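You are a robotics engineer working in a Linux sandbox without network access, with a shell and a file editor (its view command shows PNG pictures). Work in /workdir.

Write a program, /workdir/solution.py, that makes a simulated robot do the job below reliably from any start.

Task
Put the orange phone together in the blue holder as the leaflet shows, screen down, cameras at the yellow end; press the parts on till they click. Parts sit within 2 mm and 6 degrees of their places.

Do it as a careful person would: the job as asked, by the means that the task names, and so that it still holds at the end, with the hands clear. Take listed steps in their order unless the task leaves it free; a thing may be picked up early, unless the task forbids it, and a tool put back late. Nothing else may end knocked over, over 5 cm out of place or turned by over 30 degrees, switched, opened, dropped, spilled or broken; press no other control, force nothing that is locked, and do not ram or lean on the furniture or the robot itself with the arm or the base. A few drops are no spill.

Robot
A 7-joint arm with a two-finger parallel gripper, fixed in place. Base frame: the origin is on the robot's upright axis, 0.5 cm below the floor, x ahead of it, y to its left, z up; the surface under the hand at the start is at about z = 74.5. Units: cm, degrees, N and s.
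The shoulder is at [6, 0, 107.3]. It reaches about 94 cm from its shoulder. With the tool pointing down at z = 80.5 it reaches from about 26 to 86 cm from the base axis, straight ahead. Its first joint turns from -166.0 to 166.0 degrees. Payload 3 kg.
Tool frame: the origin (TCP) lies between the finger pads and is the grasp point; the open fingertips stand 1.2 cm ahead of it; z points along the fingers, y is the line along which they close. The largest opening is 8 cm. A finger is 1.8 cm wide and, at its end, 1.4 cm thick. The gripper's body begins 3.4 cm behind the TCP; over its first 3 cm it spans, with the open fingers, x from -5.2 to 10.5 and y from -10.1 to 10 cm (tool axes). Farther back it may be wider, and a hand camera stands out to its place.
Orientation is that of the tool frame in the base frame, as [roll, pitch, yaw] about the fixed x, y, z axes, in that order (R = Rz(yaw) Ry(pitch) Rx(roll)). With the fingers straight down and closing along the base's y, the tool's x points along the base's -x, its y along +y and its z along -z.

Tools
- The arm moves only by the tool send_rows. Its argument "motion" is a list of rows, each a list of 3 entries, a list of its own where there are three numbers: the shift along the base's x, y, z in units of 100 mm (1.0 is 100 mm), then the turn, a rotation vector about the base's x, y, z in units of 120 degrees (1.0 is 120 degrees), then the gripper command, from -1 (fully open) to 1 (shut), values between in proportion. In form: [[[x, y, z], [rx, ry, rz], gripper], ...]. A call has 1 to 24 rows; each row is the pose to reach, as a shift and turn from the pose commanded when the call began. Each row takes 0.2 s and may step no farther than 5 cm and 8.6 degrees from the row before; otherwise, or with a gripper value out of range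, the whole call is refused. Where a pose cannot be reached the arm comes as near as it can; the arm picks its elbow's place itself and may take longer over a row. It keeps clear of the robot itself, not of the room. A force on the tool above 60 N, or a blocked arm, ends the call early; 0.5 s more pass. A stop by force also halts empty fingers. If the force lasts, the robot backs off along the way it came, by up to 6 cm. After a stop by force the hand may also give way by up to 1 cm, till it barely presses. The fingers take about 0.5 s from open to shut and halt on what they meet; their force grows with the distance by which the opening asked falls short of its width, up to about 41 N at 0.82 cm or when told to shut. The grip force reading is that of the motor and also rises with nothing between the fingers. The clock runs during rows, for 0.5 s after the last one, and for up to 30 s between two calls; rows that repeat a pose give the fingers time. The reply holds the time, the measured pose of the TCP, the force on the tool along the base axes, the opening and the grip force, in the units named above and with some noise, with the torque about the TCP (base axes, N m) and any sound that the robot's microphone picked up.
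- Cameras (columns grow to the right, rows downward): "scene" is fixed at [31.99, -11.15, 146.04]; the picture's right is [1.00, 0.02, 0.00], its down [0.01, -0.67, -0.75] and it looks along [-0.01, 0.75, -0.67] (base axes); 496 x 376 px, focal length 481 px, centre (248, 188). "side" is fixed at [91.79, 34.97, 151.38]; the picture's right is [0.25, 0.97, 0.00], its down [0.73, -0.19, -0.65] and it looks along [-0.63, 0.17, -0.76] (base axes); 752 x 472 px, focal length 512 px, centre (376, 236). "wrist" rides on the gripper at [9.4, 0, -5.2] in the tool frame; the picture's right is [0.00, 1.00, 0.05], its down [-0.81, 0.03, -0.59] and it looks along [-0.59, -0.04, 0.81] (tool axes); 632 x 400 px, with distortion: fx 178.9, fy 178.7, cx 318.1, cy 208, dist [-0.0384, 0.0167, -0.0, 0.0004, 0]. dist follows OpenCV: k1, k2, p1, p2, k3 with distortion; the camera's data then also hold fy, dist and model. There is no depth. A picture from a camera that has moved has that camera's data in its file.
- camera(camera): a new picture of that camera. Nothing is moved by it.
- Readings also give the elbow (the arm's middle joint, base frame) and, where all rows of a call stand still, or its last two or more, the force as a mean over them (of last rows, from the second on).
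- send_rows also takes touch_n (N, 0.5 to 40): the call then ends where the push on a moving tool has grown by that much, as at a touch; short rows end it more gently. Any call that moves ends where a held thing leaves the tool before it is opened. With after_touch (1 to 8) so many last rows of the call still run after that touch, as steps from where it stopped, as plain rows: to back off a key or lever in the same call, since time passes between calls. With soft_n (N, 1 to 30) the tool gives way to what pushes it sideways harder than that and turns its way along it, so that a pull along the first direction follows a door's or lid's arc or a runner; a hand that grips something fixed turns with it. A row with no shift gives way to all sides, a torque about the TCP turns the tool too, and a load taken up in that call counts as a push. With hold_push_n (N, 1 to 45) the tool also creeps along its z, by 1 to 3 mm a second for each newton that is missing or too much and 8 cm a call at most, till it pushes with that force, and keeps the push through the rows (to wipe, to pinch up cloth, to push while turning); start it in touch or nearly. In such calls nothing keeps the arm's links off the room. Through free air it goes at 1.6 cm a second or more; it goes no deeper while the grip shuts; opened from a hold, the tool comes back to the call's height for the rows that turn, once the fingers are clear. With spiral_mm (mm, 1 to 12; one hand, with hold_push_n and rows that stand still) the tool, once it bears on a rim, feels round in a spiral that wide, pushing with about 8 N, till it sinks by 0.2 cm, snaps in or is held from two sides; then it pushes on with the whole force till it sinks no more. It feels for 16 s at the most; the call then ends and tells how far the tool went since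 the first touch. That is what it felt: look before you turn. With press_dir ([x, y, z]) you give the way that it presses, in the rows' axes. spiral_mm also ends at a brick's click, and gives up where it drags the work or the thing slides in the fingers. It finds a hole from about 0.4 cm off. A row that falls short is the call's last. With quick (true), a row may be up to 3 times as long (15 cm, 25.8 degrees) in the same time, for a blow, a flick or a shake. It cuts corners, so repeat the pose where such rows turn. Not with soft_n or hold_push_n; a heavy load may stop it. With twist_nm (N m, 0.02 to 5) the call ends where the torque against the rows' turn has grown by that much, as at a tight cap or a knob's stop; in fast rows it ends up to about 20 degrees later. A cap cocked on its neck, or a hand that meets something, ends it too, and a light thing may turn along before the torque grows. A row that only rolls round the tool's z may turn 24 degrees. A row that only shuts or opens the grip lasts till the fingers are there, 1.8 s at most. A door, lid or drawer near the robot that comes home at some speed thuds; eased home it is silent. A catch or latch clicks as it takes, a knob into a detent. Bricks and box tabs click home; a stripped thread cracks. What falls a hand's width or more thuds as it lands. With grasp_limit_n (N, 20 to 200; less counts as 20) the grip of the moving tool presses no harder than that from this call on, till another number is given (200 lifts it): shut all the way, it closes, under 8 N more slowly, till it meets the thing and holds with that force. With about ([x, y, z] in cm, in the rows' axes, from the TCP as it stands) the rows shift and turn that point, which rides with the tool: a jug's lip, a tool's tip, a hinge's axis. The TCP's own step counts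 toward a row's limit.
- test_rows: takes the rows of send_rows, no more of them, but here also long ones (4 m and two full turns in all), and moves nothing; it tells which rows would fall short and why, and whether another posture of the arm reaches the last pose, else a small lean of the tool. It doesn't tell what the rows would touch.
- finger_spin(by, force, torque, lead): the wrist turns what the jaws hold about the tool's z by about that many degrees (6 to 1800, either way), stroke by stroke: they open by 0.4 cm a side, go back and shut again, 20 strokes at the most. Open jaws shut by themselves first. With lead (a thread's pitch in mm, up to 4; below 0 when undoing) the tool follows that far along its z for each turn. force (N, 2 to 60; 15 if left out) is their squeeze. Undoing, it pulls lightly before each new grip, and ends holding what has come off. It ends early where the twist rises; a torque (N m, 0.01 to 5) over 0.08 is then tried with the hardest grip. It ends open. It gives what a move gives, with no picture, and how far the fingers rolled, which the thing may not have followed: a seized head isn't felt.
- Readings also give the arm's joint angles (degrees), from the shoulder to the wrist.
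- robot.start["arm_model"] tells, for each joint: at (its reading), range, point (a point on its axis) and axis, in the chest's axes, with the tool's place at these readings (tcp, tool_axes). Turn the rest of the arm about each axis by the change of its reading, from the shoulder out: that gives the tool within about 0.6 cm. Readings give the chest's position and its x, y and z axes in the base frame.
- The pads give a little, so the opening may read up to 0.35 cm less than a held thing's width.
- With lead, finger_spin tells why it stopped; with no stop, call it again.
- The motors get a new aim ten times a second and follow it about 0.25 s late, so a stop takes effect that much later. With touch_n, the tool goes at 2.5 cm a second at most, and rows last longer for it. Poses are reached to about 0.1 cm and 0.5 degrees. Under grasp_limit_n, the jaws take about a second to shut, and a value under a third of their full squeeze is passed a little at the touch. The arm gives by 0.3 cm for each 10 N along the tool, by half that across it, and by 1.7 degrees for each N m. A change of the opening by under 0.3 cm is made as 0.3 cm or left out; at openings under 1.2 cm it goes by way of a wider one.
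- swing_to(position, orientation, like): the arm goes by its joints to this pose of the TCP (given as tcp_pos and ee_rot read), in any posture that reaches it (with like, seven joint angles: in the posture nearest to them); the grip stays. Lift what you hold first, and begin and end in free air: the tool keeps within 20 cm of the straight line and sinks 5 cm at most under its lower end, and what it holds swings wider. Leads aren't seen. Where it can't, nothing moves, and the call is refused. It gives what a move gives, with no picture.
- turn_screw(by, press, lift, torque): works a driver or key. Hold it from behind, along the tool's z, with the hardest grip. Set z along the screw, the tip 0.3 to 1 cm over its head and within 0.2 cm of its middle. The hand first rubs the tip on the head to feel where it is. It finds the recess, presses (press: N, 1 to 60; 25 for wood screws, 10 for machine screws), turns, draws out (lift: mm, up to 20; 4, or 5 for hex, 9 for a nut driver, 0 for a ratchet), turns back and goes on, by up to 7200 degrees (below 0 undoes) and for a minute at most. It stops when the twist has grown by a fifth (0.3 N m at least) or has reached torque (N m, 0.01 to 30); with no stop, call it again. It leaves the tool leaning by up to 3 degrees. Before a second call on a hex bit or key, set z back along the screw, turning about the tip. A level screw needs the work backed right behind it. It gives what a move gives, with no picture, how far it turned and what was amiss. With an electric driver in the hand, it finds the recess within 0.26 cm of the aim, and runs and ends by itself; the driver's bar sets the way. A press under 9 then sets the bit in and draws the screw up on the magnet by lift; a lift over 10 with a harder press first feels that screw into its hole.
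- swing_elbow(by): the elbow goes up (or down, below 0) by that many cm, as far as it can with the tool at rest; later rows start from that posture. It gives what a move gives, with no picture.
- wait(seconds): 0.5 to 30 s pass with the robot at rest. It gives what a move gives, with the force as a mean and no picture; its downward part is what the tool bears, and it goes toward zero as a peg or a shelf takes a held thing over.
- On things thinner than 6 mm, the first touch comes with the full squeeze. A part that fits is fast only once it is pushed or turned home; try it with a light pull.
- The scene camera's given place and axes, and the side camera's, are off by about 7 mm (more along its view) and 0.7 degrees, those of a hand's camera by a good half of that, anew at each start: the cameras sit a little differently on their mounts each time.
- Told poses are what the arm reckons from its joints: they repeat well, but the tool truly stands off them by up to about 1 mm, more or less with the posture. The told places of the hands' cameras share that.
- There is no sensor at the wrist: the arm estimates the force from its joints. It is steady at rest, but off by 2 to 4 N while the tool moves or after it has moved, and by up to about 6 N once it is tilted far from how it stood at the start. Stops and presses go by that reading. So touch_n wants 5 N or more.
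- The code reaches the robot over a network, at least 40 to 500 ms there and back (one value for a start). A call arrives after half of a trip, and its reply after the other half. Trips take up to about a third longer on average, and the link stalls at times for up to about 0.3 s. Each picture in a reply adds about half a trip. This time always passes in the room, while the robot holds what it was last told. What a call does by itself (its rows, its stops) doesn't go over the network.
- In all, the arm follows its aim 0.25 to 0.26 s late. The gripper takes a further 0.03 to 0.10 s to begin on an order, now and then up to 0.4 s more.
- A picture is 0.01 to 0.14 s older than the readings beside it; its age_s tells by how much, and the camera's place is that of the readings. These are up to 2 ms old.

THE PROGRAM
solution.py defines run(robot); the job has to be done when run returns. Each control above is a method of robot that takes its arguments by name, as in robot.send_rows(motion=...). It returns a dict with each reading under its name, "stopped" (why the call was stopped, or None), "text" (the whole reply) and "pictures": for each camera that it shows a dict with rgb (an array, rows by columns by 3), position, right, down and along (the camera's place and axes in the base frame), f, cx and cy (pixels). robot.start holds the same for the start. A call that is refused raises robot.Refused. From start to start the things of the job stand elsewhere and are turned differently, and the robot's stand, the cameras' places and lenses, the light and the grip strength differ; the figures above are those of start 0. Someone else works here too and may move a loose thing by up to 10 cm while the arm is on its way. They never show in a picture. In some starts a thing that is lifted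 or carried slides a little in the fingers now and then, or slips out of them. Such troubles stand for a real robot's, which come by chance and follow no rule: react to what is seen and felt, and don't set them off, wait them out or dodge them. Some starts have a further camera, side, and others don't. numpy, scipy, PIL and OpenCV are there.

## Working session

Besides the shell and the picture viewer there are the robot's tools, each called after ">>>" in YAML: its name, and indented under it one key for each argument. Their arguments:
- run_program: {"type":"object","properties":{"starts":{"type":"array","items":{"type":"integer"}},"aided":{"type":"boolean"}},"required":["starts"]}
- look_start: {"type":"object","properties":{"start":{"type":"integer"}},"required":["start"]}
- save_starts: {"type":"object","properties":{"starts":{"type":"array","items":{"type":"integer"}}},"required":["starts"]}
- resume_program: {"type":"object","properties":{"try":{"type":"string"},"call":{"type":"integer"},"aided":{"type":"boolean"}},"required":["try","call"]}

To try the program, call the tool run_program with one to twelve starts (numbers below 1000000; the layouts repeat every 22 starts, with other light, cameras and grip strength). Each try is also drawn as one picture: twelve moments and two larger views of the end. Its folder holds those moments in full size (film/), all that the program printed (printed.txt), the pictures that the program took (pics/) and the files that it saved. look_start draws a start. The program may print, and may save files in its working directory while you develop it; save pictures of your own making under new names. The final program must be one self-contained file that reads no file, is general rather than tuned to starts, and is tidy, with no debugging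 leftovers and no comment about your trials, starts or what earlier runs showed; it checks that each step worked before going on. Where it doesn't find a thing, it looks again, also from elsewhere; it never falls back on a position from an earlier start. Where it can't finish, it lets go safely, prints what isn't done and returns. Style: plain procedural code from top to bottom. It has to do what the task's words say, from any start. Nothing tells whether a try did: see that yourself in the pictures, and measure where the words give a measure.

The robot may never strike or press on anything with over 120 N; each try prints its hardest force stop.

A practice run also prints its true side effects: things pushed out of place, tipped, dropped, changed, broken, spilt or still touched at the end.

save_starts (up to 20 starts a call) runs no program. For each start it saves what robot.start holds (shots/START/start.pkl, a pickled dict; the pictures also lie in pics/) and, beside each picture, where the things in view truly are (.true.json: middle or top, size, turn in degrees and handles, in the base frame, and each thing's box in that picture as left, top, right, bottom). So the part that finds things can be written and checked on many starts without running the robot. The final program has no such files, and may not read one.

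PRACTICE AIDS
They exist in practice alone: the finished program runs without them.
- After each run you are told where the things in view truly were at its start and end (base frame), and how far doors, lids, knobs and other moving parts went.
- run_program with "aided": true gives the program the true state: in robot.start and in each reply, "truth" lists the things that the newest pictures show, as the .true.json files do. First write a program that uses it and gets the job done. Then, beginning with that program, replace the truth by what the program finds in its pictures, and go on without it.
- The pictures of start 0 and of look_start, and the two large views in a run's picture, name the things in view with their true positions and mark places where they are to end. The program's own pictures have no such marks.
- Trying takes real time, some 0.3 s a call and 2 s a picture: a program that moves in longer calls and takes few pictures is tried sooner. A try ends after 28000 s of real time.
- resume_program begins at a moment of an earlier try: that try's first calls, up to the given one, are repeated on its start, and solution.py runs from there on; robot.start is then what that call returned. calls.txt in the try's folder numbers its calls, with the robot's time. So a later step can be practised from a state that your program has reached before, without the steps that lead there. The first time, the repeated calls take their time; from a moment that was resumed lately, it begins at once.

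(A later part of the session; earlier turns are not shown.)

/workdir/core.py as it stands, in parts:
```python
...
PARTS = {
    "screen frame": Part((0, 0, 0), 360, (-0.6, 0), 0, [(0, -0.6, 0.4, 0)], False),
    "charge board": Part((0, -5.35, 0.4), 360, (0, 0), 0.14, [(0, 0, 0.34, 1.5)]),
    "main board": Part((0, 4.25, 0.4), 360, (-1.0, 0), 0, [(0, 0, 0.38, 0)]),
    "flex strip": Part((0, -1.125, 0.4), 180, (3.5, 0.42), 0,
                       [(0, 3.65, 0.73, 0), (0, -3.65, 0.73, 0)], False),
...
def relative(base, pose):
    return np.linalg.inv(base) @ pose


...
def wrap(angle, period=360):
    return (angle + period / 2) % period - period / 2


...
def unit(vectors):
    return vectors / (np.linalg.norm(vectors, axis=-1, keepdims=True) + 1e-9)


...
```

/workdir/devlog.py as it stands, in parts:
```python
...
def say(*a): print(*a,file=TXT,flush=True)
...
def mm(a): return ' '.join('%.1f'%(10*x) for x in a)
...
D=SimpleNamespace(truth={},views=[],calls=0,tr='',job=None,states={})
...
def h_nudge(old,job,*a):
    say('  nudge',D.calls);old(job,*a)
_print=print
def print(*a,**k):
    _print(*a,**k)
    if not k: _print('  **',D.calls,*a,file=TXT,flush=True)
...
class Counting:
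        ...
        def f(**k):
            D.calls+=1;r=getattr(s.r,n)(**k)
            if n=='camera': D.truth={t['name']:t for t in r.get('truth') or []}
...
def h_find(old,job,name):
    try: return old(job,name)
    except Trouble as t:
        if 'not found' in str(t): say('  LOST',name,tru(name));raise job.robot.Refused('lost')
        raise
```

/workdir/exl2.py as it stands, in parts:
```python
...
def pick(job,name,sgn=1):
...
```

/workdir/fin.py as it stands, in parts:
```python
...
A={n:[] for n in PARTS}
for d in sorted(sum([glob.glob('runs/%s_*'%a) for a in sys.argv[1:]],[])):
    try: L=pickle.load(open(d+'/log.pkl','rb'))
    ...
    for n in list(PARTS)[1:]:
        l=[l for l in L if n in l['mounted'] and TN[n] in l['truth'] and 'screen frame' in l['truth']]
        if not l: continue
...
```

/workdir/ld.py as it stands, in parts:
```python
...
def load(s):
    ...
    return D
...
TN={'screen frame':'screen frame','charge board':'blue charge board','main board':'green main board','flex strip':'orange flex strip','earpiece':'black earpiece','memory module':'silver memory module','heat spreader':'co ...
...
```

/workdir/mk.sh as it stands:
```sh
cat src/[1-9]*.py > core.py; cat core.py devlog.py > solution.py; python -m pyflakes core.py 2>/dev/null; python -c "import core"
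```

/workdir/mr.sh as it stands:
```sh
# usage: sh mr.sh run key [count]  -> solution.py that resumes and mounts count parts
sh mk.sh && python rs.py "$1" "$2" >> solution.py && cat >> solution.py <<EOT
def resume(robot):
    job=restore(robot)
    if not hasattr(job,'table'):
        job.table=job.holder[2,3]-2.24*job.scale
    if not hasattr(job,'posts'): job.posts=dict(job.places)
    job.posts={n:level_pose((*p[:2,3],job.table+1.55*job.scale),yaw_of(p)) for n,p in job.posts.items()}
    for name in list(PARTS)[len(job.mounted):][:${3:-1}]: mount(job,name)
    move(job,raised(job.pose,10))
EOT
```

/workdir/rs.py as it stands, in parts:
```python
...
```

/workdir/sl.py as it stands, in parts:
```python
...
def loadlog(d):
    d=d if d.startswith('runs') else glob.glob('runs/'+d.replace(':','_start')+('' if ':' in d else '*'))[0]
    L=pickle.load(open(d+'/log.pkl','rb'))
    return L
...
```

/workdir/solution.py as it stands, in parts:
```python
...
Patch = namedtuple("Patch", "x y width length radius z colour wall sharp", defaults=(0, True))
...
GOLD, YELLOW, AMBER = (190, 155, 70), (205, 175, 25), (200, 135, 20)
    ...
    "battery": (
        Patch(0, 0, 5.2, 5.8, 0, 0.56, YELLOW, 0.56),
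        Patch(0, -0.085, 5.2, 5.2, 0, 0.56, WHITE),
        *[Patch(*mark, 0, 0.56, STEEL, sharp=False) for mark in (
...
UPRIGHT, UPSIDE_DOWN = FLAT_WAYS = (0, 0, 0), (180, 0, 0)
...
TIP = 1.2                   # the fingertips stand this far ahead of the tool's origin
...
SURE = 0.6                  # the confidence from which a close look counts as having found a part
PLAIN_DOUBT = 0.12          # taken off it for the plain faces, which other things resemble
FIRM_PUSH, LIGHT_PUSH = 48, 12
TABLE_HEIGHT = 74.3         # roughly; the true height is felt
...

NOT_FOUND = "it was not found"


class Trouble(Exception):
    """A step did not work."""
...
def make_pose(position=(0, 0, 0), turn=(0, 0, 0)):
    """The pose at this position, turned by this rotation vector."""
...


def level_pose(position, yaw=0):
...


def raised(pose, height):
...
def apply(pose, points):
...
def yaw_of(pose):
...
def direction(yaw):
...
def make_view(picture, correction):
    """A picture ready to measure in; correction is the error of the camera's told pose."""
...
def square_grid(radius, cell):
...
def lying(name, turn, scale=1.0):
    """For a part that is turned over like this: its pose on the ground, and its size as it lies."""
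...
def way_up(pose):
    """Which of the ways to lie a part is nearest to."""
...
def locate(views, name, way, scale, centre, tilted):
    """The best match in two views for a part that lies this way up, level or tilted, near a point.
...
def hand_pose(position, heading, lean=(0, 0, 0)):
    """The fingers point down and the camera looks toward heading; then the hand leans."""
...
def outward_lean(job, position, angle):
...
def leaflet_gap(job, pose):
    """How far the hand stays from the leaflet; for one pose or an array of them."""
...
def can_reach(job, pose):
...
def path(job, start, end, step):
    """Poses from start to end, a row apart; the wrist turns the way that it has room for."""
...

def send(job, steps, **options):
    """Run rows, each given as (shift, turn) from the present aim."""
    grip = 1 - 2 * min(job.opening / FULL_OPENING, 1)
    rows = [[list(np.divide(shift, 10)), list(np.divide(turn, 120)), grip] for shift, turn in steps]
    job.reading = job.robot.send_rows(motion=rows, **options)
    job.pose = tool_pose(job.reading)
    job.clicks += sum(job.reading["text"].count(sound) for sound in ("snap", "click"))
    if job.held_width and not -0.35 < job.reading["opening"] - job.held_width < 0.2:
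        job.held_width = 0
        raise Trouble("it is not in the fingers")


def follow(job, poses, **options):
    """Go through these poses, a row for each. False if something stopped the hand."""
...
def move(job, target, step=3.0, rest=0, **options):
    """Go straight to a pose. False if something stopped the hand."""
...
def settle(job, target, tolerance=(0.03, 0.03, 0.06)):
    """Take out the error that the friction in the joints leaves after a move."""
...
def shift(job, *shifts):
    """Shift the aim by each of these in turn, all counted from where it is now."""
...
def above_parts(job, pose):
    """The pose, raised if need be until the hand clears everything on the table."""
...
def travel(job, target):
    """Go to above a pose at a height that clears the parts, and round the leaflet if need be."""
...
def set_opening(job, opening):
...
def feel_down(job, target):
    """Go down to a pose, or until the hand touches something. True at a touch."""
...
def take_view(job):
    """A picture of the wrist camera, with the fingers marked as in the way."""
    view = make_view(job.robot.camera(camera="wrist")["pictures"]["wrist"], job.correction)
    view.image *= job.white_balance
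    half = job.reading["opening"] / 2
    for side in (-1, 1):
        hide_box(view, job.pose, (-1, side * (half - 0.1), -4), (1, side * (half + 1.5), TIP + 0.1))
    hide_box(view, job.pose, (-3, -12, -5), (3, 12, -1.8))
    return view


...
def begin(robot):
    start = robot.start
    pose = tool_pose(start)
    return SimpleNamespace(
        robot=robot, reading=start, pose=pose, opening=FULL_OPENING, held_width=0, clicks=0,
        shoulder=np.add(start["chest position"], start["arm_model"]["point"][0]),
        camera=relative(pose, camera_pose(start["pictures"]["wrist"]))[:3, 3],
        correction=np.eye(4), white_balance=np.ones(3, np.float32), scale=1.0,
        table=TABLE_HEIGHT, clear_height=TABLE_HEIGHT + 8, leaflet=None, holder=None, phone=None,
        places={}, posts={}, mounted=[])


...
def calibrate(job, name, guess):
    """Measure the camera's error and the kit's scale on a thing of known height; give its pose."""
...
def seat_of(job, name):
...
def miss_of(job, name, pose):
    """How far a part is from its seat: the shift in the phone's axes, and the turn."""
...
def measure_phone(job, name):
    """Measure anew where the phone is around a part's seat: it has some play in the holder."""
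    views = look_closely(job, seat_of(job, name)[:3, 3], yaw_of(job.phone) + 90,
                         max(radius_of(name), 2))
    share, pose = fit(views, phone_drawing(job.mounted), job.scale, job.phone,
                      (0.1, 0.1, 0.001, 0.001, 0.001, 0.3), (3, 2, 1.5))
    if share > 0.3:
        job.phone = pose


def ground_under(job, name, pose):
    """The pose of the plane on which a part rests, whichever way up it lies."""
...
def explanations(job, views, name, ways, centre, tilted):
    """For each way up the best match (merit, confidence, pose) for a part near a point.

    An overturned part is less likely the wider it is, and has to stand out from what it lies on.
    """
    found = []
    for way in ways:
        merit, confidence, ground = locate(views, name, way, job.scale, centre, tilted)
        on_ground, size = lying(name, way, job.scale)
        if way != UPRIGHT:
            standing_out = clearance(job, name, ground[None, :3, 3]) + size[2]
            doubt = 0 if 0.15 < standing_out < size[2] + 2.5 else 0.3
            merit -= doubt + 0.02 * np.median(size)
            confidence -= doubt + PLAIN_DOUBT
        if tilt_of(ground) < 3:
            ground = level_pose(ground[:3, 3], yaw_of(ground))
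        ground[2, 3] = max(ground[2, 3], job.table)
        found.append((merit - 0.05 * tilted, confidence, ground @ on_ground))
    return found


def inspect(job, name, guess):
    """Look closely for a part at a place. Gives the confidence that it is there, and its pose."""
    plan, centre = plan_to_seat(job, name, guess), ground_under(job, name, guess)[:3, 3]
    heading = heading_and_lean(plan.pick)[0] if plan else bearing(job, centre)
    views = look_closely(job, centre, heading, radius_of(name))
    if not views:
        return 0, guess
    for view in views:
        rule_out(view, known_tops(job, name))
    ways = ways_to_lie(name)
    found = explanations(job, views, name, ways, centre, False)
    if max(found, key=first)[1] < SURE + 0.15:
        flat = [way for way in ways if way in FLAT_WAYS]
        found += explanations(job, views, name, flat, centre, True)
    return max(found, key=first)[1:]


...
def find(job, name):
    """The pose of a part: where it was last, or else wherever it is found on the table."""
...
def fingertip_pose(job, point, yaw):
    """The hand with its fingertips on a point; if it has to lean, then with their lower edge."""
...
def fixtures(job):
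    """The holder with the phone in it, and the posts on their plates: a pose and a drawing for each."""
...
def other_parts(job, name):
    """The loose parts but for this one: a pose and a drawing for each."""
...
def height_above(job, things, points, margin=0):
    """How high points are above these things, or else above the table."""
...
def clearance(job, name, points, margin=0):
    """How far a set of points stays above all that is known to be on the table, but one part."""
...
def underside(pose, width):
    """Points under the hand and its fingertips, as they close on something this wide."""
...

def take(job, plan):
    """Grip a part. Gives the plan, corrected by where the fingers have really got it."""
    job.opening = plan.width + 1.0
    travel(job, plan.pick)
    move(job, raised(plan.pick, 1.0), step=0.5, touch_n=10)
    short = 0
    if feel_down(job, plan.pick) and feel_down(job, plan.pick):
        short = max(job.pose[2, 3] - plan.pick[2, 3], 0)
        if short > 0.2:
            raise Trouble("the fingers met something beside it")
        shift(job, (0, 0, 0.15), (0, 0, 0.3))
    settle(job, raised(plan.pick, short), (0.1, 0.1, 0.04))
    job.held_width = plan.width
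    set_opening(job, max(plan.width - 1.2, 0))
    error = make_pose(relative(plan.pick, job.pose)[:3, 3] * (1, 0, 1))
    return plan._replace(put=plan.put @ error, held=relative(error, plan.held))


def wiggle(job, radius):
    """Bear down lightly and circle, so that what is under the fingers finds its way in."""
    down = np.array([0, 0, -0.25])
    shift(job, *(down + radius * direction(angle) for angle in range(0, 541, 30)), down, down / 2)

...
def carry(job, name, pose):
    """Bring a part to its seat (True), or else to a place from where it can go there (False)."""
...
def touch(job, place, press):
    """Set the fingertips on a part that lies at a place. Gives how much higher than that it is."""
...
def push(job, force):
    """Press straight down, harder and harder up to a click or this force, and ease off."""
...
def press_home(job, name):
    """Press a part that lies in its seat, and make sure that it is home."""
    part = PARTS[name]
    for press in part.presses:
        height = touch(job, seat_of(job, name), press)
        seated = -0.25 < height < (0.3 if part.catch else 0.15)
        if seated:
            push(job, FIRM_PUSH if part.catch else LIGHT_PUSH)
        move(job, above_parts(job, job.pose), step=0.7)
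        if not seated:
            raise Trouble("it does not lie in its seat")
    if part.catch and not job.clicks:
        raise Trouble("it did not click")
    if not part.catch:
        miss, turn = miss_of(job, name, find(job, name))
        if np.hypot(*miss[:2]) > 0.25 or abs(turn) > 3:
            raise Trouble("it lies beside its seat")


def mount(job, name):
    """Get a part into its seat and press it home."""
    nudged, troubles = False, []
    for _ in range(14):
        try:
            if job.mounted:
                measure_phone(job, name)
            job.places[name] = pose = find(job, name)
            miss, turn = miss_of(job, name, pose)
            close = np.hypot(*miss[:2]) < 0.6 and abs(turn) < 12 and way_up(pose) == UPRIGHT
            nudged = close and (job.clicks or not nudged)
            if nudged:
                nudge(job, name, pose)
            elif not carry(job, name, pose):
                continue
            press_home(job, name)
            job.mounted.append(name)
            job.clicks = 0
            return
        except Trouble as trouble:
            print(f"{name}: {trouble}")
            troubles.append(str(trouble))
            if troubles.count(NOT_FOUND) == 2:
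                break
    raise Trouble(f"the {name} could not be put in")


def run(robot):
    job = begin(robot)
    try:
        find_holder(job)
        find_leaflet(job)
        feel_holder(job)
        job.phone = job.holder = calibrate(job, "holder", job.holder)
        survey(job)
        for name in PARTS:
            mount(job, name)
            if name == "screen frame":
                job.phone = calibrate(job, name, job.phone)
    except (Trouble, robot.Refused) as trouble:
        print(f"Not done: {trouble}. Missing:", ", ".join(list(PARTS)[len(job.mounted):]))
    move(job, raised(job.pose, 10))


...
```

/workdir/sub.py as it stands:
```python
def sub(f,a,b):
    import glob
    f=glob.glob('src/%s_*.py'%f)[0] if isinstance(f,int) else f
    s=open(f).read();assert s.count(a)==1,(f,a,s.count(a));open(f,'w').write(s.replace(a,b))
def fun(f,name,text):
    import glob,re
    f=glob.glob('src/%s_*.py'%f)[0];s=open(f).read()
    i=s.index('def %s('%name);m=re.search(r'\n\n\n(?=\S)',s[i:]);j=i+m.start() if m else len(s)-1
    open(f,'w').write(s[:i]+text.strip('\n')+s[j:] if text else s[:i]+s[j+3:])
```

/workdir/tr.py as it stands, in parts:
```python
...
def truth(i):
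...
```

```bash
cd /workdir && cat > fin2.py <<'EOF'
# in-hand error: truth (relative to true frame) against belief (relative to believed phone)
from sl import *
A={n:[] for n in PARTS}
for d in sorted(sum([glob.glob('runs/%s_*'%a) for a in sys.argv[1:]],[])):
    try: L=pickle.load(open(d+'/log.pkl','rb'))
    except Exception: continue
    for l in L:
        n=l['name']
        if l['tag'][0]!='h' or n=='screen frame' or TN[n] not in l['truth'] or 'screen frame' not in l['truth']: continue
        t=l['truth'][TN[n]];f=l['truth']['screen frame']
        m=(np.subtract(t['centre'],f['centre'])@l['phone'][:3,:3]-relative(l['phone'],l['pose'])[:3,3])[:2]*10
        e=[*m,wrap(t['yaw']-f['yaw'],PARTS[n].period),t['tilt']];A[n].append(e)
        if np.hypot(*m)>1.9 or abs(e[2])>2 or e[3]>4: print(d[5:],n,np.round(e,1))
for n,a in A.items():
    if a: print(n.ljust(18),len(a),np.median(a,0).round(1),np.std(a,0).round(1))
EOF
python fin2.py 025 030
```

```text
025_start3 fingerprint reader [-0.  -2.4  0.   3. ]
025_start9 back shell [ 0.7 -2.   0.   1. ]
030_start27 battery [-0.2 -2.5 -1.   0. ]
030_start30 large camera [0.2 0.6 1.  7. ]
030_start30 vibration motor [-0.2  0.8  0.   7. ]
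030_start33 back shell [-1.2  2.  -1.   1. ]
030_start33 fingerprint reader [ 0.  -1.9  0.   1. ]
030_start38 small camera [-0.1 -0.2 -1.   6. ]
030_start40 large camera [-0.1 -0.6  1.   9. ]
030_start40 fingerprint reader [ 0.4 -2.1  0.   2. ]
030_start40 lens cover [-0.7 -2.2 -1.   0. ]
030_start43 battery [-0.  -2.2  0.   0. ]
030_start43 lens cover [-0.8 -2.  -1.   0. ]
030_start45 flex strip [-0.6  2.6 -1.   0. ]
030_start45 fingerprint reader [ 0.9 -1.7  0.   1. ]
charge board       15 [-0.  -0.5  0.   0. ] [0.4 0.4 0.2 1. ]
main board         15 [ 0.  -0.4  0.   0. ] [0.3 0.7 0.6 0.3]
flex strip         15 [ 0.2 -0.3  0.   0. ] [0.5 1.  0.7 0.6]
earpiece           15 [ 0.  -0.1  0.   0. ] [0.5 0.3 0.2 0.6]
memory module      15 [-0.1 -0.1  0.   0. ] [0.6 0.5 0.5 0.5]
heat spreader      15 [-0.1 -0.6  0.   0. ] [0.5 0.5 0.5 0.5]
large camera       15 [-0.1 -0.4  0.   1. ] [0.5 0.4 0.6 2.7]
small camera       15 [ 0.  -0.4  0.   1. ] [0.5 0.6 0.8 1.5]
loudspeaker        15 [-0.  -0.2  0.   0. ] [0.5 0.5 0.5 0.5]
vibration motor    15 [-0.3  0.1  0.   1. ] [0.4 0.5 0.  1.7]
battery            14 [ 0.  -1.1  0.   0. ] [0.4 0.6 0.5 0.5]
charging coil      14 [-0.1  0.1  0.   0.5] [0.5 0.4 0.  0.5]
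back shell         13 [-0.1 -0.5  0.   1. ] [0.4 1.  0.5 0.5]
fingerprint reader 13 [-0.  -1.5  0.   1. ] [0.5 0.4 0.  0.9]
lens cover         13 [ 0.3 -1.   0.   0. ] [0.6 0.5 0.6 0.4]
```

```bash
cd /workdir && cat > t16.py <<'EOF'
# height of located parts above the nominal post height, and along-view error against the truth
from sl import *
A={n:[] for n in PARTS}
for d in sorted(sum([glob.glob('runs/%s_*'%a) for a in sys.argv[1:]],[])):
    try: L=pickle.load(open(d+'/log.pkl','rb'));S=pickle.load(open(d+'/states.pkl','rb'))
    except Exception: continue
    seen=set();R={}
    for l in L:
        n=l['name']
        if l['tag'][0]!='l' or n in seen or TN[n] not in l['truth']: continue
        seen.add(n);j=pickle.loads(S[n][1]);t=l['truth'][TN[n]];P=l['pose']
        u=unit((P[:3,3]-np.mean([v.pose[:3,3] for v in l['views']],0))*(1,1,0))
        R[n]=np.array([10*(P[2,3]-j['table']-1.55*l['scale']),10*(P[2,3]-t['foot_top_z'][0]),10*(P[:3,3]-t['centre'])@u])
    if len(R)>8:
        m=np.median(list(R.values()),0);print(d,m.round(1))
        for n in R: A[n].append(R[n]-m)
for n,a in A.items():
    if a: print(n.ljust(18),len(a),np.median(a,0).round(1),np.std(a,0).round(1))
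EOF
python t16.py 025 030
```

```text
runs/025_start0 [-1.2  0.3  0.5]
runs/025_start11 [0.4 0.7 0.5]
runs/025_start13 [0.4 0.7 0.7]
runs/025_start15 [-0.3  0.   0.2]
runs/025_start3 [ 2.3 -0.8  0.2]
runs/025_start8 [ 1.8 -0.5  0.4]
runs/025_start9 [-0.9  0.1  0.5]
runs/030_start27 [-0.   0.3  0.2]
runs/030_start30 [ 1.6 -0.5  0.1]
runs/030_start33 [0.5 0.4 0.1]
runs/030_start38 [ 2.4 -0.   0.1]
runs/030_start39 [-0.8 -0.3  0.1]
runs/030_start40 [-1.6 -0.5  0.4]
runs/030_start43 [0.7 0.3 0.6]
runs/030_start45 [-0.4  0.2  0.6]
screen frame       15 [0.7 0.7 0.1] [1.3 0.7 0.8]
charge board       15 [-0.  -0.1  0. ] [0.3 0.3 0.4]
main board         15 [-0.1 -0.1 -0.1] [0.3 0.3 0.4]
flex strip         15 [-0.1 -0.   0.4] [0.3 2.8 0.9]
earpiece           15 [ 0.4  0.3 -0.2] [0.3 0.3 0.3]
memory module      15 [0.2 0.2 0.1] [6.9 6.9 3.1]
heat spreader      15 [ 0.   0.1 -0.2] [0.2 0.2 0.4]
large camera       15 [ 0. -0. -0.] [ 0.2  0.2 74.8]
small camera       15 [0.3 0.4 0.1] [0.3 0.4 0.3]
loudspeaker        15 [-0.1  0.  -0.3] [2.2 2.3 0.4]
vibration motor    15 [-0.1 -0.1 -0.1] [0.4 0.4 0.4]
battery            15 [-0.8 -0.8  1. ] [1.1 0.6 0.7]
charging coil      14 [-0.2 -0.3 -0.1] [1.2 0.5 0.6]
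back shell         14 [-2.5 -0.5  0.2] [1.1 0.6 0.9]
fingerprint reader 13 [ 0.2  0.2 -0.2] [ 4.4  4.4 13.7]
lens cover         13 [0.  0.1 0. ] [0.2 0.2 0.4]
```

```bash
cd /workdir && cat > p.py <<'EOF'
from sub import *
sub(1,'Patch(0, 0, 5.2, 5.8, 0, 0.56, YELLOW','Patch(0, 0, 5.16, 5.76, 0, 0.56, YELLOW')
sub(1,'Patch(0, -0.085, 5.2, 5.2,','Patch(0, -0.085, 5.16, 5.16,')
sub(7,"(merit - 0.05 * tilted, confidence","(merit, confidence")
sub(7,'''    found = explanations(job, views, name, ways, centre, False)
    if max(found, key=first)[1] < SURE + 0.15:
        flat = [way for way in ways if way in FLAT_WAYS]
        found += explanations(job, views, name, flat, centre, True)
    return max(found, key=first)[1:]
''','''    merit, confidence, pose = max(explanations(job, views, name, ways, centre, False), key=first)
    if confidence < SURE + 0.15:
        ways = [way for way in ways if way in FLAT_WAYS]
        tilted = max(explanations(job, views, name, ways, centre, True), key=first)
        if tilted[0] > merit + (0.2 if confidence > SURE else 0):
            return tilted[1:]
    return confidence, pose
''')
sub(5,'''    job.clicks += sum(job.reading["text"].count(sound) for sound in ("snap", "click"))
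''','''    listen(job, job.reading)
''')
sub(5,'''def send(job''','''def listen(job, reply):
    """Count the catches that click shut, and those that pop open again."""
    clicks = reply["text"].count("snap") + reply["text"].count("click")
    job.clicks += clicks
    job.catches += clicks - reply["text"].count("pop")
    return reply


def send(job''')
sub(5,'''    view = make_view(job.robot.camera(camera="wrist")["pictures"]["wrist"], job.correction)
''','''    reply = listen(job, job.robot.camera(camera="wrist"))
    view = make_view(reply["pictures"]["wrist"], job.correction)
''')
sub(6,"held_width=0, clicks=0,","held_width=0,")
sub(6,"places={}, posts={}, mounted=[])","places={}, posts={}, mounted=[], clicks=0, catches=0)")
sub(7,'''    """Measure anew where the phone is around a part's seat: it has some play in the holder."""''','''    """Measure the phone anew around a part's seat, as it has play in the holder; give the views."""''')
sub(7,'''        job.phone = pose

''','''        job.phone = pose
    return views

''')
fun(7,'take','''
def take(job, plan):
    """Grip a part. Gives the plan, corrected by where the fingers have really got it."""
    job.opening = plan.width + 1.0
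    travel(job, plan.pick)
    move(job, raised(plan.pick, 1.0), step=0.5, touch_n=10)
    for gap in (1.0, 0.35):
        job.opening, short = plan.width + gap, 0
        if feel_down(job, plan.pick) and feel_down(job, plan.pick):
            short = max(job.pose[2, 3] - plan.pick[2, 3], 0)
            shift(job, (0, 0, 0.15), (0, 0, 0.3))
        if short < 0.2:
            break
        move(job, raised(plan.pick, short + 0.8))
    else:
        raise Trouble(HEMMED_IN)
    settle(job, raised(plan.pick, short), (0.1, 0.1, 0.04))
    job.held_width = plan.width
    set_opening(job, max(plan.width - 1.2, 0))
    error = make_pose(relative(plan.pick, job.pose)[:3, 3] * (1, 0, 1))
    return plan._replace(put=plan.put @ error, held=relative(error, plan.held))
''')
sub(2,'NOT_FOUND = "it was not found"\n','NOT_FOUND = "it was not found"\nHEMMED_IN = "the fingers met something beside it"\n')
fun(7,'nudge','''
def drag_clear(job, name, pose):
    """Slide a part that is hemmed in toward where there is most room, under the fingertips."""
    top = apply(ground_under(job, name, pose), lying(name, way_up(pose), job.scale)[1] * (0, 0, 1))
    things, options = fixtures(job) + other_parts(job, name), []
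    for yaw, turn, lean in product(range(0, 360, 30), (0, 180), range(0, 31, 5)):
        way = direction(yaw)
        hand = hand_pose((0, 0, 0), yaw + turn, outward_lean(job, top, lean))
        hand[:3, 3] = top + 0.4 * way - TIP * hand[:3, 2]
        end = make_pose(1.5 * way) @ hand
        if can_reach(job, hand) and can_reach(job, end):
            room = np.minimum(height_above(job, things, square_grid(3, 0.5) + top + 2 * way), 1).mean()
            free = min(0, *(clearance(job, name, underside(at, 0)) for at in (hand, end)))
            options.append((room + 3 * free + 0.01 * min(leaflet_gap(job, end), 6) - 0.002 * lean,
                            hand, way))
    if options:
        _, hand, way = max(options, key=first)
        job.opening = 0
        travel(job, hand)
        if feel_down(job, raised(hand, -0.6)):
            shift(job, *np.outer(np.linspace(0, 1.5, 8), way))
        move(job, above_parts(job, job.pose), step=0.7)


def nudge(job, name, pose):
    """Slide and turn a part that lies just off its seat into it, lightly under the fingertips."""
    seat, ((x, y, z), turn) = seat_of(job, name), miss_of(job, name, pose)
    *spot, job.opening = job.scale * np.array(PARTS[name].presses[0])
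    end = fingertip_pose(job, apply(seat, spot), yaw_of(job.phone))
    start = seat @ level_pose((x, y, max(z - 0.2, 0)), turn) @ relative(seat, end)
    travel(job, start)
    move(job, raised(start, 0.5), step=0.5, touch_n=10)
    settle(job, raised(start, 0.5))
    follow(job, [raised(pose, -0.05) for pose in [start] * 2 + path(job, start, end, 0.05) + [end]])
    if job.pose[2, 3] > end[2, 3] + 0.18 and not job.clicks:
        wiggle(job, 0.2)
    move(job, above_parts(job, job.pose), step=0.7)


def lies_within(job, name, pose, shift_limit, turn_limit):
    miss, turn = miss_of(job, name, pose)
    return way_up(pose) == UPRIGHT and np.hypot(*miss[:2]) < shift_limit and abs(turn) < turn_limit


def straighten(job, name):
    """See that a part lies true before it is pressed: its catch would also hold it askew."""
    for _ in range(2):
        views = [] if job.clicks or not PARTS[name].catch else measure_phone(job, name)
        if not views:
            return
        _, confidence, pose = locate(views, name, UPRIGHT, job.scale, seat_of(job, name)[:3, 3], False)
        if confidence < SURE or lies_within(job, name, pose, *TRUE_ENOUGH):
            return
        if not lies_within(job, name, pose, *NEAR_ENOUGH_TO_NUDGE):
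            raise Trouble("it lies beside its seat")
        nudge(job, name, pose)
''')
sub(2,'FIRM_PUSH,','TRUE_ENOUGH, NEAR_ENOUGH_TO_NUDGE = (0.16, 3.5), (0.6, 15)      # shift and turn from the seat\nFIRM_PUSH,')
sub(7,'''        miss, turn = miss_of(job, name, find(job, name))
        if np.hypot(*miss[:2]) > 0.25 or abs(turn) > 3:
            raise Trouble("it lies beside its seat")
''','''        if not lies_within(job, name, find(job, name), 0.25, 3):
            raise Trouble("it lies beside its seat")


def close_catches(job):
    """Where a catch has popped open, press the parts again, the latest first, until all hold."""
    caught = [name for name in job.mounted if PARTS[name].catch]
    for name in caught[-1:] * 3 + caught[::-1]:
        if job.catches >= len(caught):
            return
        touch(job, seat_of(job, name), PARTS[name].presses[0])
        push(job, FIRM_PUSH)
        move(job, above_parts(job, job.pose), step=0.7)
''')
sub(7,'''    if not part.catch:
        if not lies_within(job, name, find(job, name), 0.25, 3):
            raise Trouble("it lies beside its seat")
''','''    if not part.catch and not lies_within(job, name, find(job, name), 0.25, 3):
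        raise Trouble("it lies beside its seat")
''')
sub(7,'''            miss, turn = miss_of(job, name, pose)
            close = np.hypot(*miss[:2]) < 0.6 and abs(turn) < 12 and way_up(pose) == UPRIGHT
            nudged = close and (job.clicks or not nudged)
            if nudged:
                nudge(job, name, pose)
            elif not carry(job, name, pose):
                continue
            press_home(job, name)
''','''            nudged = (lies_within(job, name, pose, *NEAR_ENOUGH_TO_NUDGE)
                      and (job.clicks or not nudged))
            if nudged:
                nudge(job, name, pose)
            elif HEMMED_IN in troubles[-1:]:
                troubles.pop()
                drag_clear(job, name, pose)
                continue
            elif not carry(job, name, pose):
                continue
            straighten(job, name)
            press_home(job, name)
''')
sub(7,'''                job.phone = calibrate(job, name, job.phone)
''','''                job.phone = calibrate(job, name, job.phone)
            close_catches(job)
        if job.catches < sum(part.catch for part in PARTS.values()):
            print("Not done: a catch has popped open and did not take again.")
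''')
s=open('devlog.py').read()
s+='''@hook
def h_straighten(old,job,name):
    D.st=1
    try: old(job,name)
    finally: D.st=0
@hook
def h_locate(old,views,name,*a):
    r=old(views,name,*a)
    if getattr(D,'st',0):
        m,t=miss_of(D.job,name,r[2]);T=[t for n,t in D.truth.items() if all(w in n for w in name.split())];f=D.truth.get('screen frame')
        say('  seat %s: %.2f/%.2f'%(name,*r[:2]),mm(m),'%.1f'%t,*(['T',mm((np.subtract(T[0]['centre'],f['centre'])@D.job.phone[:3,:3]-D.job.scale*np.array(PARTS[name].seat))[:2]),wrap(T[0]['yaw']-f['yaw'],PARTS[name].period),T[0]['tilt']] if T and f else []))
    return r
@hook
def h_close_catches(old,job):
    c=D.calls;old(job)
    if D.calls>c: print('re-pressed',job.mounted[-1],job.catches-sum(PARTS[n].catch for n in job.mounted))
@hook
def h_drag_clear(old,job,*a):
    say('  drag',D.calls);old(job,*a)
'''
open('devlog.py','w').write(s)
EOF
python p.py; sh mk.sh; python - <<'EOF'
import pickle
S=pickle.load(open('/workdir/runs/030_start43/states.pkl','rb'));print([(k,v[0]) for k,v in S.items() if 380<v[0]<440])
EOF
sh mr.sh 030:43 403 0; sed -i 's/^    move(job,raised(job.pose,10))/    n="small camera";p=find(job,n);job.places[n]=p;drag_clear(job,n,p);mount(job,n);mount(job,"loudspeaker")/' solution.py; tail -3 solution.py | cut -c1-200
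```

```text
[(384, 384), (403, 403), (421, 421), (435, 435)]
    job.posts={n:level_pose((*p[:2,3],job.table+1.55*job.scale),yaw_of(p)) for n,p in job.posts.items()}
    for name in list(PARTS)[len(job.mounted):][:0]: mount(job,name)
    n="small camera";p=find(job,n);job.places[n]=p;drag_clear(job,n,p);mount(job,n);mount(job,"loudspeaker")runs/030_start43 call 403
```

```bash
cd /workdir && sed -i "s/^    if not hasattr(job,'posts')/    if not hasattr(job,'catches'): job.catches=sum(PARTS[n].catch for n in job.mounted)\n&/" mr.sh solution.py
```

```text
(no output)
```

>>> resume_program:
  try: "030_start43"
  call: 403
  aided: true

```text
start 43: the program ran to its end; ended at 718 s after 115 calls; force stops 0; side effects: the hand isn't clear of ph speaker; picture: runs/031_start43/film.png
truly, at the start (base frame, cm): screen frame middle [40.6, 56.5, 76.4], turned -43.0 degrees; orange flex strip middle [61.0, 28.7, 76.4], turned -60.0 degrees; green main board middle [62.0, 37.6, 76.2], turned 127.0 degrees; blue charge board middle [53.3, 32.0, 76.3], turned -83.0 degrees; black earpiece middle [68.9, 26.9, 76.3], turned 123.0 degrees; silver memory module middle [64.5, 10.2, 76.2], turned 39.0 degrees; copper heat spreader middle [74.7, 16.3, 76.2], turned 97.0 degrees; large black camera middle [70.0, 13.5, 76.3], turned -78.0 degrees; small gold camera middle [66.7, 18.6, 76.3], turned -60.0 degrees; round vibration motor middle [64.2, 23.8, 76.3], turned -69.0 degrees; white loudspeaker middle [58.9, 20.5, 76.3], turned -90.0 degrees; yellow-edged battery middle [44.5, 67.5, 76.3], turned -85.0 degrees; charging coil middle [35.4, 64.0, 76.2], turned -61.0 degrees; orange back shell middle [35.6, 75.5, 76.3], turned 109.0 degrees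; lens cover middle [61.1, 15.5, 76.3], turned -44.0 degrees; round fingerprint reader middle [72.0, 21.6, 76.2], turned 137.0 degrees
truly, at the end (base frame, cm): screen frame middle [57.5, 47.9, 77.0], turned -56.0 degrees; orange flex strip middle [56.6, 47.3, 77.4], turned -56.0 degrees; green main board middle [61.1, 50.4, 77.2], turned -56.0 degrees; blue charge board middle [52.9, 44.8, 77.3], turned -56.0 degrees; black earpiece middle [63.1, 49.6, 77.5], turned 124.0 degrees; silver memory module middle [61.5, 48.9, 77.5], turned 123.0 degrees; copper heat spreader middle [60.1, 51.0, 77.4], turned 124.0 degrees; large black camera middle [61.2, 52.5, 77.6], turned -56.0 degrees; round vibration motor middle [64.2, 23.8, 76.3], turned -69.0 degrees; white loudspeaker middle [53.6, 43.4, 77.5], turned -57.0 degrees; yellow-edged battery middle [44.5, 67.5, 76.3], turned -85.0 degrees; charging coil middle [35.4, 64.0, 76.2], turned -61.0 degrees; orange back shell middle [35.6, 75.5, 76.3], turned 109.0 degrees; lens cover middle [61.1, 15.5, 76.3], turned -44.0 degrees; round fingerprint reader middle [72.0, 21.6, 76.2], turned 137.0 degrees; module rest middle [63.6, 24.2, 75.2], turned -60.0 degrees
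small camera: it is not in the fingers
```

```bash
cd /workdir && cat runs/031*/log.txt | grep -v gf | cut -c1-170 | head -70; python sl.py 031 '^l small'
```

```text
  loc 0  U1.24/0.78 D0.67/0.57 x0.38/0.28 y0.38/0.28 (68.04 38.27 74.36) -43.3 tilt 0   T[68.0, 38.2] -43/0 z[74.3, 75.0]
  loc 1  U1.22/0.77 D0.82/0.73 x0.49/0.39 y0.47/0.38 (68.02 38.28 74.36) -41.8 tilt 0   T[68.0, 38.2] -43/0 z[74.3, 75.0]
  drag 411
== small camera call 416 t 600.8
  phone 2 -0.1 -0.5 0.01 share 0.60
  loc 3  U1.20/0.77 D0.83/0.73 x0.40/0.30 y0.40/0.30 (68.01 38.25 74.53) -43.2 tilt 0   T[68.0, 38.2] -43/0 z[74.3, 75.0]
  take 433 off 0.0 0.6 -0.1 open 1.02/1.14 lean 0 wrist 15
  letgo 434 104.1 1.6 -0.9 [-0.7, 0.5, -1.0]
  ** 436 small camera: it is not in the fingers
  phone 4 0.0 0.6 -0.12 share 0.50
  loc 5  U1.27/0.77 D0.77/0.67 x0.50/0.41 y0.50/0.41 (68.03 42.64 74.43) -43.8 tilt 0   T[68.0, 42.6] -44/0 z[74.3, 75.0]
  take 450 off -0.5 0.0 0.1 open 1.02/1.14 lean 0 wrist 12
  hand 6  | 0.43 y-1.4 r-0.1 | 0.31 y-0.7 r0.6 (62.16 51.24 78.73) -56.2  T[62.1, 51.2] -56/1 z[78.6, 79.2]
  letgo 458 0.1 -0.3 4.5 [-0.5, -0.2, -1.8]
  phone 7 0.0 -0.3 0.13 share 0.55
    ! 467 ['heard: snap'] (62.30 50.86 79.15) -146.0
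  touch 467 0.0 lean 0
  push 477  7/-2:-0.2 14/-2:-0.3 20/-1:-0.4 27/-1:-0.5 33/3:-0.7 40/0:-0.8 45/-1:-0.9 47/-0:-0.9 50/0:-0.9 -0/1:0.0 | xy 0.0 -0.4
== loudspeaker call 478 t 672.2
  phone 8 0.2 0.1 -0.04 share 0.61
  loc 9  U1.56/0.86 D0.35/0.26 x0.49/0.36 y0.39/0.30 (58.91 20.57 76.09) -89.8 tilt 0   T[58.9, 20.5] -90/0 z[76.0, 76.6]
  take 492 off 0.1 -0.0 -0.0 open 1.54/1.65 lean 0 wrist -21
  hand 10  | 0.84 y-0.1 r0.2 | 0.98 y-0.7 r0.3 (53.53 43.36 78.56) -56.0  T[53.5, 43.3] -56/1 z[78.5, 79.1]
  letgo 502 -0.1 0.3 2.2 [-1.1, 0.5, -1.1]
  phone 11 -0.2 -0.0 0.14 share 0.57
  touch 511 1.2 lean 0
    ! 516 ['heard: snap'] (53.64 43.02 79.00) -145.9
  push 517  8/-0:1.0 17/1:0.7 24/1:0.6 32/-0:0.3 39/0:-0.6 -1/0:0.6 | xy 0.1 0.1
cpu 5.809703422
```

View /workdir/v/a.png

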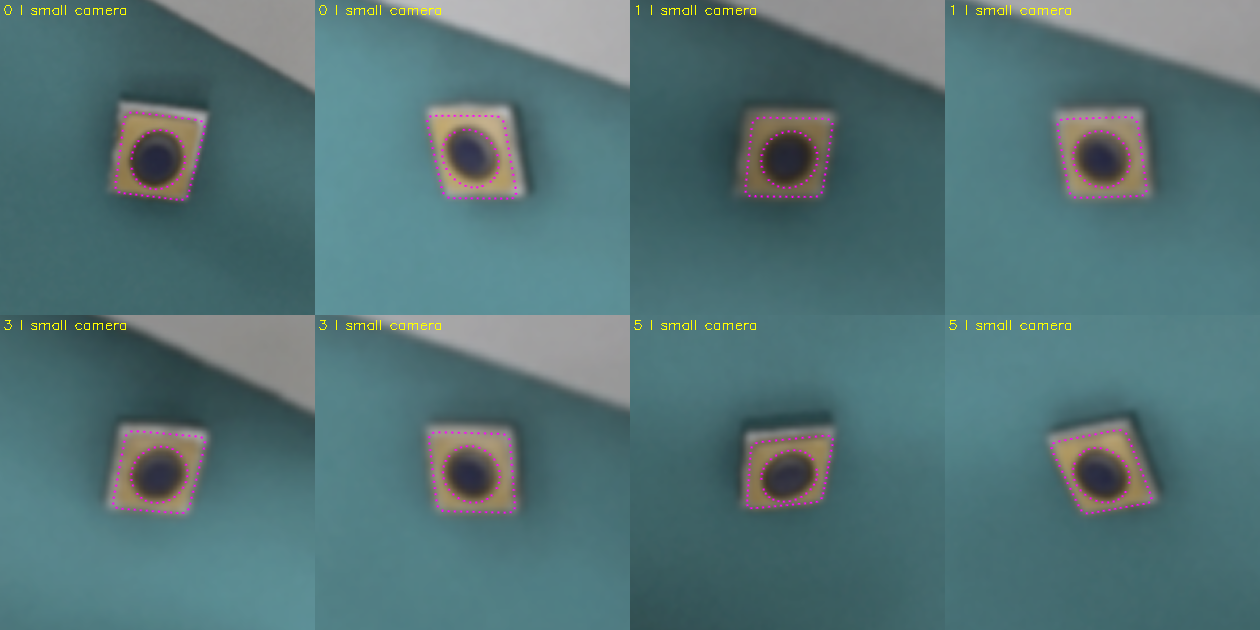

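```bash
cd /workdir && cat > p.py <<'EOF'
from sub import *
sub('devlog.py',"""    try: old(job,name)
    finally: d=relative""","""    try: return old(job,name)
    finally: d=relative""")
sub('devlog.py',"say('  drag',D.calls);old(job,*a)","D.tr='';D.z=a[1][2,3]+TIP;old(job,*a);say('  drag',D.calls,D.tr)")
sub('devlog.py',"say('  nudge',D.calls);old(job,*a)","D.tr='';old(job,*a);say('  nudge',D.calls,D.tr)")
sub(7,'''        if feel_down(job, raised(hand, -0.6)):
            shift(job, *np.outer(np.linspace(0, 1.5, 8), way))
''','''        move(job, raised(hand, 0.8), step=0.5, touch_n=10)
        if feel_down(job, raised(hand, -0.8)):
            shift(job, *np.outer(np.linspace(0, 1.5, 12), way) - (0, 0, 0.15))
''')
EOF
python p.py; sh mr.sh 030:43 403 0; cat >> solution.py <<'EOF'
    n="small camera";p=find(job,n);job.places[n]=p;drag_clear(job,n,p)
    old=globals()['put_in']
    E=iter([(.2,0,8),(0,.2,-7),(-.25,.2,0),(.2,.2,3),(.3,.2,4)])
    def bad(job,name,plan):
        x,y,t=next(E,(0,0,0));s=seat_of(job,name);old(job,name,plan._replace(put=s@level_pose((x,y,0.1 if PARTS[name].lift else .5),t)@relative(s,plan.put)))
    globals()['put_in']=bad
    for n in list(PARTS)[len(job.mounted):][:5]: mount(job,n);close_catches(job)
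EOF
```

```text
runs/030_start43 call 403
```

>>> resume_program:
  try: "030_start43"
  call: 403
  aided: true

```text
start 43: the program ran to its end; ended at 888 s after 269 calls; force stops 0; side effects: the hand isn't clear of ph battery; picture: runs/032_start43/film.png
truly, at the start (base frame, cm): screen frame middle [40.6, 56.5, 76.4], turned -43.0 degrees; orange flex strip middle [61.0, 28.7, 76.4], turned -60.0 degrees; green main board middle [62.0, 37.6, 76.2], turned 127.0 degrees; blue charge board middle [53.3, 32.0, 76.3], turned -83.0 degrees; black earpiece middle [68.9, 26.9, 76.3], turned 123.0 degrees; silver memory module middle [64.5, 10.2, 76.2], turned 39.0 degrees; copper heat spreader middle [74.7, 16.3, 76.2], turned 97.0 degrees; large black camera middle [70.0, 13.5, 76.3], turned -78.0 degrees; small gold camera middle [66.7, 18.6, 76.3], turned -60.0 degrees; round vibration motor middle [64.2, 23.8, 76.3], turned -69.0 degrees; white loudspeaker middle [58.9, 20.5, 76.3], turned -90.0 degrees; yellow-edged battery middle [44.5, 67.5, 76.3], turned -85.0 degrees; charging coil middle [35.4, 64.0, 76.2], turned -61.0 degrees; orange back shell middle [35.6, 75.5, 76.3], turned 109.0 degrees; lens cover middle [61.1, 15.5, 76.3], turned -44.0 degrees; round fingerprint reader middle [72.0, 21.6, 76.2], turned 137.0 degrees
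truly, at the end (base frame, cm): screen frame middle [57.5, 48.0, 77.0], turned -56.0 degrees; orange flex strip middle [56.6, 47.3, 77.4], turned -56.0 degrees; green main board middle [61.1, 50.4, 77.2], turned -56.0 degrees; blue charge board middle [52.9, 44.9, 77.3], turned -56.0 degrees; black earpiece middle [63.1, 49.7, 77.5], turned 124.0 degrees; silver memory module middle [61.5, 48.9, 77.5], turned 123.0 degrees; copper heat spreader middle [60.1, 51.1, 77.4], turned 124.0 degrees; large black camera middle [61.2, 52.6, 77.6], turned -56.0 degrees; round vibration motor middle [51.8, 46.0, 77.5], turned -39.0 degrees; white loudspeaker middle [53.6, 43.4, 77.5], turned -55.0 degrees; yellow-edged battery middle [56.6, 47.3, 77.3], turned -56.0 degrees; charging coil middle [56.6, 47.3, 77.6], turned -56.0 degrees; orange back shell middle [35.6, 75.5, 76.3], turned 109.0 degrees; lens cover middle [61.1, 15.5, 76.3], turned -44.0 degrees; round fingerprint reader middle [72.0, 21.6, 76.2], turned 137.0 degrees; leaflet middle [79.3, 56.6, 87.7], turned -62.0 degrees
vibration motor: it lies beside its seat
```

```bash
cd /workdir && cat runs/032*/log.txt | grep -v "gf\|phone\|hand" | cut -c1-150 | head -90
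```

```text
  loc 0  U1.09/0.70 D0.61/0.51 x0.30/0.20 y0.30/0.21 U~1.14/0.72 D~0.78/0.68 (68.11 38.32 74.36) -43.4 tilt 0   T[68.0, 38.2] -43/0 z[74.3, 75.0]
  loc 1  U1.20/0.78 D0.76/0.66 x0.43/0.34 y0.43/0.34 (68.00 38.26 74.49) -39.2 tilt 0   T[68.0, 38.2] -43/0 z[74.3, 75.0]
  drag 417  0/-0:49.1 -0/-1:14.2 1/-1:5.5 2/-0:3.9 -2/-0:48.1
== small camera call 417 t 599.9
  loc 3  U1.20/0.78 D0.77/0.68 x0.11/0.01 y0.11/0.01 (68.18 38.32 74.40) 43.5 tilt 0   T[68.2, 38.3] -45/0 z[74.3, 75.0]
  take 430 off -0.2 0.2 0.1 open 1.02/1.14 lean 0 wrist 12
  letgo 440 2.3 -0.1 6.0 [0.1, 0.1, -1.1]
  seat small camera: 1.03/0.69 2.7 -0.4 1.5 8.0 T 2.9 -0.8 8.0 0
    ! 451 ['heard: snap'] (62.37 50.78 79.15) -146.1
  nudge 452  -0/-1:14.1 -0/-1:5.5 -1/-1:5.2 -0/-1:4.8 1/-1:0.0 -1/-0:13.1
  touch 454 0.1 lean 0
  push 464  8/-2:-0.1 14/-0:-0.3 21/-0:-0.4 27/1:-0.6 34/3:-0.7 41/0:-0.8 44/-0:-0.8 47/1:-0.8 50/-1:-0.9 0/-1:0.1 | xy 0.4 -0.1
== loudspeaker call 465 t 654.3
  loc 7  U1.56/0.87 D0.28/0.19 x0.55/0.36 y0.43/0.34 (58.92 20.58 76.07) -90.1 tilt 0   T[58.9, 20.5] -90/0 z[76.0, 76.6]
  take 481 off -0.2 -0.0 0.1 open 1.54/1.65 lean 0 wrist -22
  letgo 494 0.6 2.6 3.3 [1.0, 0.9, -1.3]
  seat loudspeaker: 1.52/0.85 -0.3 -0.1 1.3 -0.4 T 0.2 0.1 0.0 0
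  touch 503 1.1 lean 0
    ! 508 ['heard: snap'] (53.70 43.07 78.97) -146.4
  push 509  8/-0:1.1 17/1:0.8 26/-1:0.6 33/-1:0.3 39/2:-1.0 -0/-1:0.7 | xy 0.1 0.2
== vibration motor call 510 t 704.4
  loc 11  U1.52/0.97 D0.58/0.49 x0.44/0.21 y0.44/0.21 (64.25 23.80 76.03) 5.7 tilt 0   T[64.2, 23.8] -69/0 z[76.0, 76.5]
  take 524 off -0.2 -0.1 0.4 open 1.08/1.24 lean 0 wrist -2
  letgo 534 -2.6 2.2 4.0 [-0.6, -0.4, -0.5]
  seat vibration motor: 1.58/0.96 -2.6 5.7 0.2 0.1 T -3.5 6.0 0.0 0
  ** 540 vibration motor: it lies beside its seat
  loc 15  U1.54/0.97 D0.81/0.72 x0.64/0.55 y0.64/0.55 (52.15 46.60 77.41) -4.9 tilt 0 miss -2.6 5.7 0.8 0.3  T[52.1, 46.6] -62/0 z[77.4, 77.8]
  take 554 off 0.8 -0.2 0.6 open 1.10/1.24 lean 0 wrist -35
  letgo 563 2.5 2.0 3.1 [-1.4, -0.1, -1.1]
  seat vibration motor: 1.41/0.87 2.3 0.8 1.3 -0.2 T 3.4 1.4 0.0 10
  nudge 573  -1/1:16.4 -1/-0:4.6 3/-0:1.0 -1/-0:14.2
  seat vibration motor: 1.30/0.72 -0.1 -0.1 1.1 -0.5 T 0.2 0.0 0.0 0
    ! 580 ['heard: snap'] (51.45 46.34 78.96) -146.4
  touch 580 -0.3 lean 0
  push 588  8/-3:-0.6 16/-1:-0.8 24/-1:-1.0 31/-1:-1.1 40/-2:-1.3 45/-2:-1.4 48/-1:-1.5 -0/0:-0.1 | xy 0.0 -0.7
== battery call 589 t 790.6
  loc 20  U1.53/0.80 D0.50/0.49 (44.62 67.50 75.88) -85.2 tilt 0   T[44.5, 67.5] -85/0 z[76.0, 76.6]
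  take 602 off -0.2 0.7 -0.0 open 5.31/5.33 lean 0 wrist -55
  letgo 608 3.2 2.4 3.5 [-0.7, -0.8, 0.7]
  seat battery: 1.50/0.76 3.3 1.9 1.7 4.0 T 2.8 1.1 3.0 5
  nudge 620  -1/-1:16.1 -1/-1:5.4 -1/-1:4.6 -1/-1:4.9 2/-1:0.4 -2/-1:15.6
  seat battery: 1.49/0.75 -0.5 0.3 -0.2 0.1 T -0.0 0.5 0.0 0
  touch 627 0.6 lean 0
    ! 630 ['heard: snap'] (56.66 47.41 78.91) -145.9
  push 631  6/0:0.4 14/-0:0.1 21/-1:-0.5 -1/-1:0.2 | xy 0.3 0.2
== charging coil call 632 t 842.7
  loc 25  U1.63/0.90 D0.56/0.52 (35.43 64.05 75.93) -61.6 tilt 0   T[35.4, 64.0] -62/0 z[76.0, 76.4]
  take 645 off 0.6 -0.2 0.4 open 5.64/5.74 lean 0 wrist -37
  letgo 659 -0.5 -0.8 3.6 [-0.8, -1.1, -1.0]
  seat charging coil: 1.61/0.87 0.0 -0.1 -0.5 0.3 T 0.8 -0.0 0.0 0
  touch 668 0.9 lean 0
    ! 670 ['heard: snap'] (56.56 47.42 79.03) -146.1
  push 671  7/-1:0.6 13/1:-0.6 -1/-2:0.3 | xy -0.3 -0.4
cpu 13.97037453
```

```bash
cd /workdir && cat > p.py <<'EOF'
from sub import *
sub(7,'''            shift(job, *np.outer(np.linspace(0, 1.5, 12), way) - (0, 0, 0.15))
''','''            shift(job, *np.outer(np.linspace(-0.6, 1.5, 15).clip(0), way) - (0, 0, 0.25))
''')
EOF
python p.py; sh mr.sh 030:43 403 0; cat >> solution.py <<'EOF'
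    n="small camera"
    for k in range(3): p=find(job,n);job.places[n]=p;drag_clear(job,n,p)
    find(job,n)
EOF
```

```text
runs/030_start43 call 403
```

>>> resume_program:
  try: "030_start43"
  call: 403
  aided: true

```text
start 43: the program ran to its end; ended at 637 s after 36 calls; force stops 0; side effects: none; picture: runs/033_start43/film.png
truly, at the start (base frame, cm): screen frame middle [40.6, 56.5, 76.4], turned -43.0 degrees; orange flex strip middle [61.0, 28.7, 76.4], turned -60.0 degrees; green main board middle [62.0, 37.6, 76.2], turned 127.0 degrees; blue charge board middle [53.3, 32.0, 76.3], turned -83.0 degrees; black earpiece middle [68.9, 26.9, 76.3], turned 123.0 degrees; silver memory module middle [64.5, 10.2, 76.2], turned 39.0 degrees; copper heat spreader middle [74.7, 16.3, 76.2], turned 97.0 degrees; large black camera middle [70.0, 13.5, 76.3], turned -78.0 degrees; small gold camera middle [66.7, 18.6, 76.3], turned -60.0 degrees; round vibration motor middle [64.2, 23.8, 76.3], turned -69.0 degrees; white loudspeaker middle [58.9, 20.5, 76.3], turned -90.0 degrees; yellow-edged battery middle [44.5, 67.5, 76.3], turned -85.0 degrees; charging coil middle [35.4, 64.0, 76.2], turned -61.0 degrees; orange back shell middle [35.6, 75.5, 76.3], turned 109.0 degrees; lens cover middle [61.1, 15.5, 76.3], turned -44.0 degrees; round fingerprint reader middle [72.0, 21.6, 76.2], turned 137.0 degrees
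truly, at the end (base frame, cm): screen frame middle [57.5, 47.9, 77.0], turned -56.0 degrees; orange flex strip middle [56.5, 47.3, 77.4], turned -56.0 degrees; green main board middle [61.1, 50.3, 77.2], turned -56.0 degrees; blue charge board middle [52.9, 44.8, 77.3], turned -56.0 degrees; black earpiece middle [63.1, 49.6, 77.5], turned 124.0 degrees; silver memory module middle [61.5, 48.8, 77.5], turned 123.0 degrees; copper heat spreader middle [60.1, 51.0, 77.4], turned 123.0 degrees; large black camera middle [61.2, 52.5, 77.6], turned -56.0 degrees; small gold camera middle [68.7, 38.4, 74.6], turned -44.0 degrees; round vibration motor middle [64.2, 23.8, 76.3], turned -69.0 degrees; white loudspeaker middle [58.9, 20.5, 76.3], turned -90.0 degrees; yellow-edged battery middle [44.5, 67.5, 76.3], turned -85.0 degrees; charging coil middle [35.4, 64.0, 76.2], turned -61.0 degrees; orange back shell middle [35.6, 75.5, 76.3], turned 109.0 degrees; lens cover middle [61.1, 15.5, 76.3], turned -44.0 degrees; round fingerprint reader middle [72.0, 21.6, 76.2], turned 137.0 degrees
```

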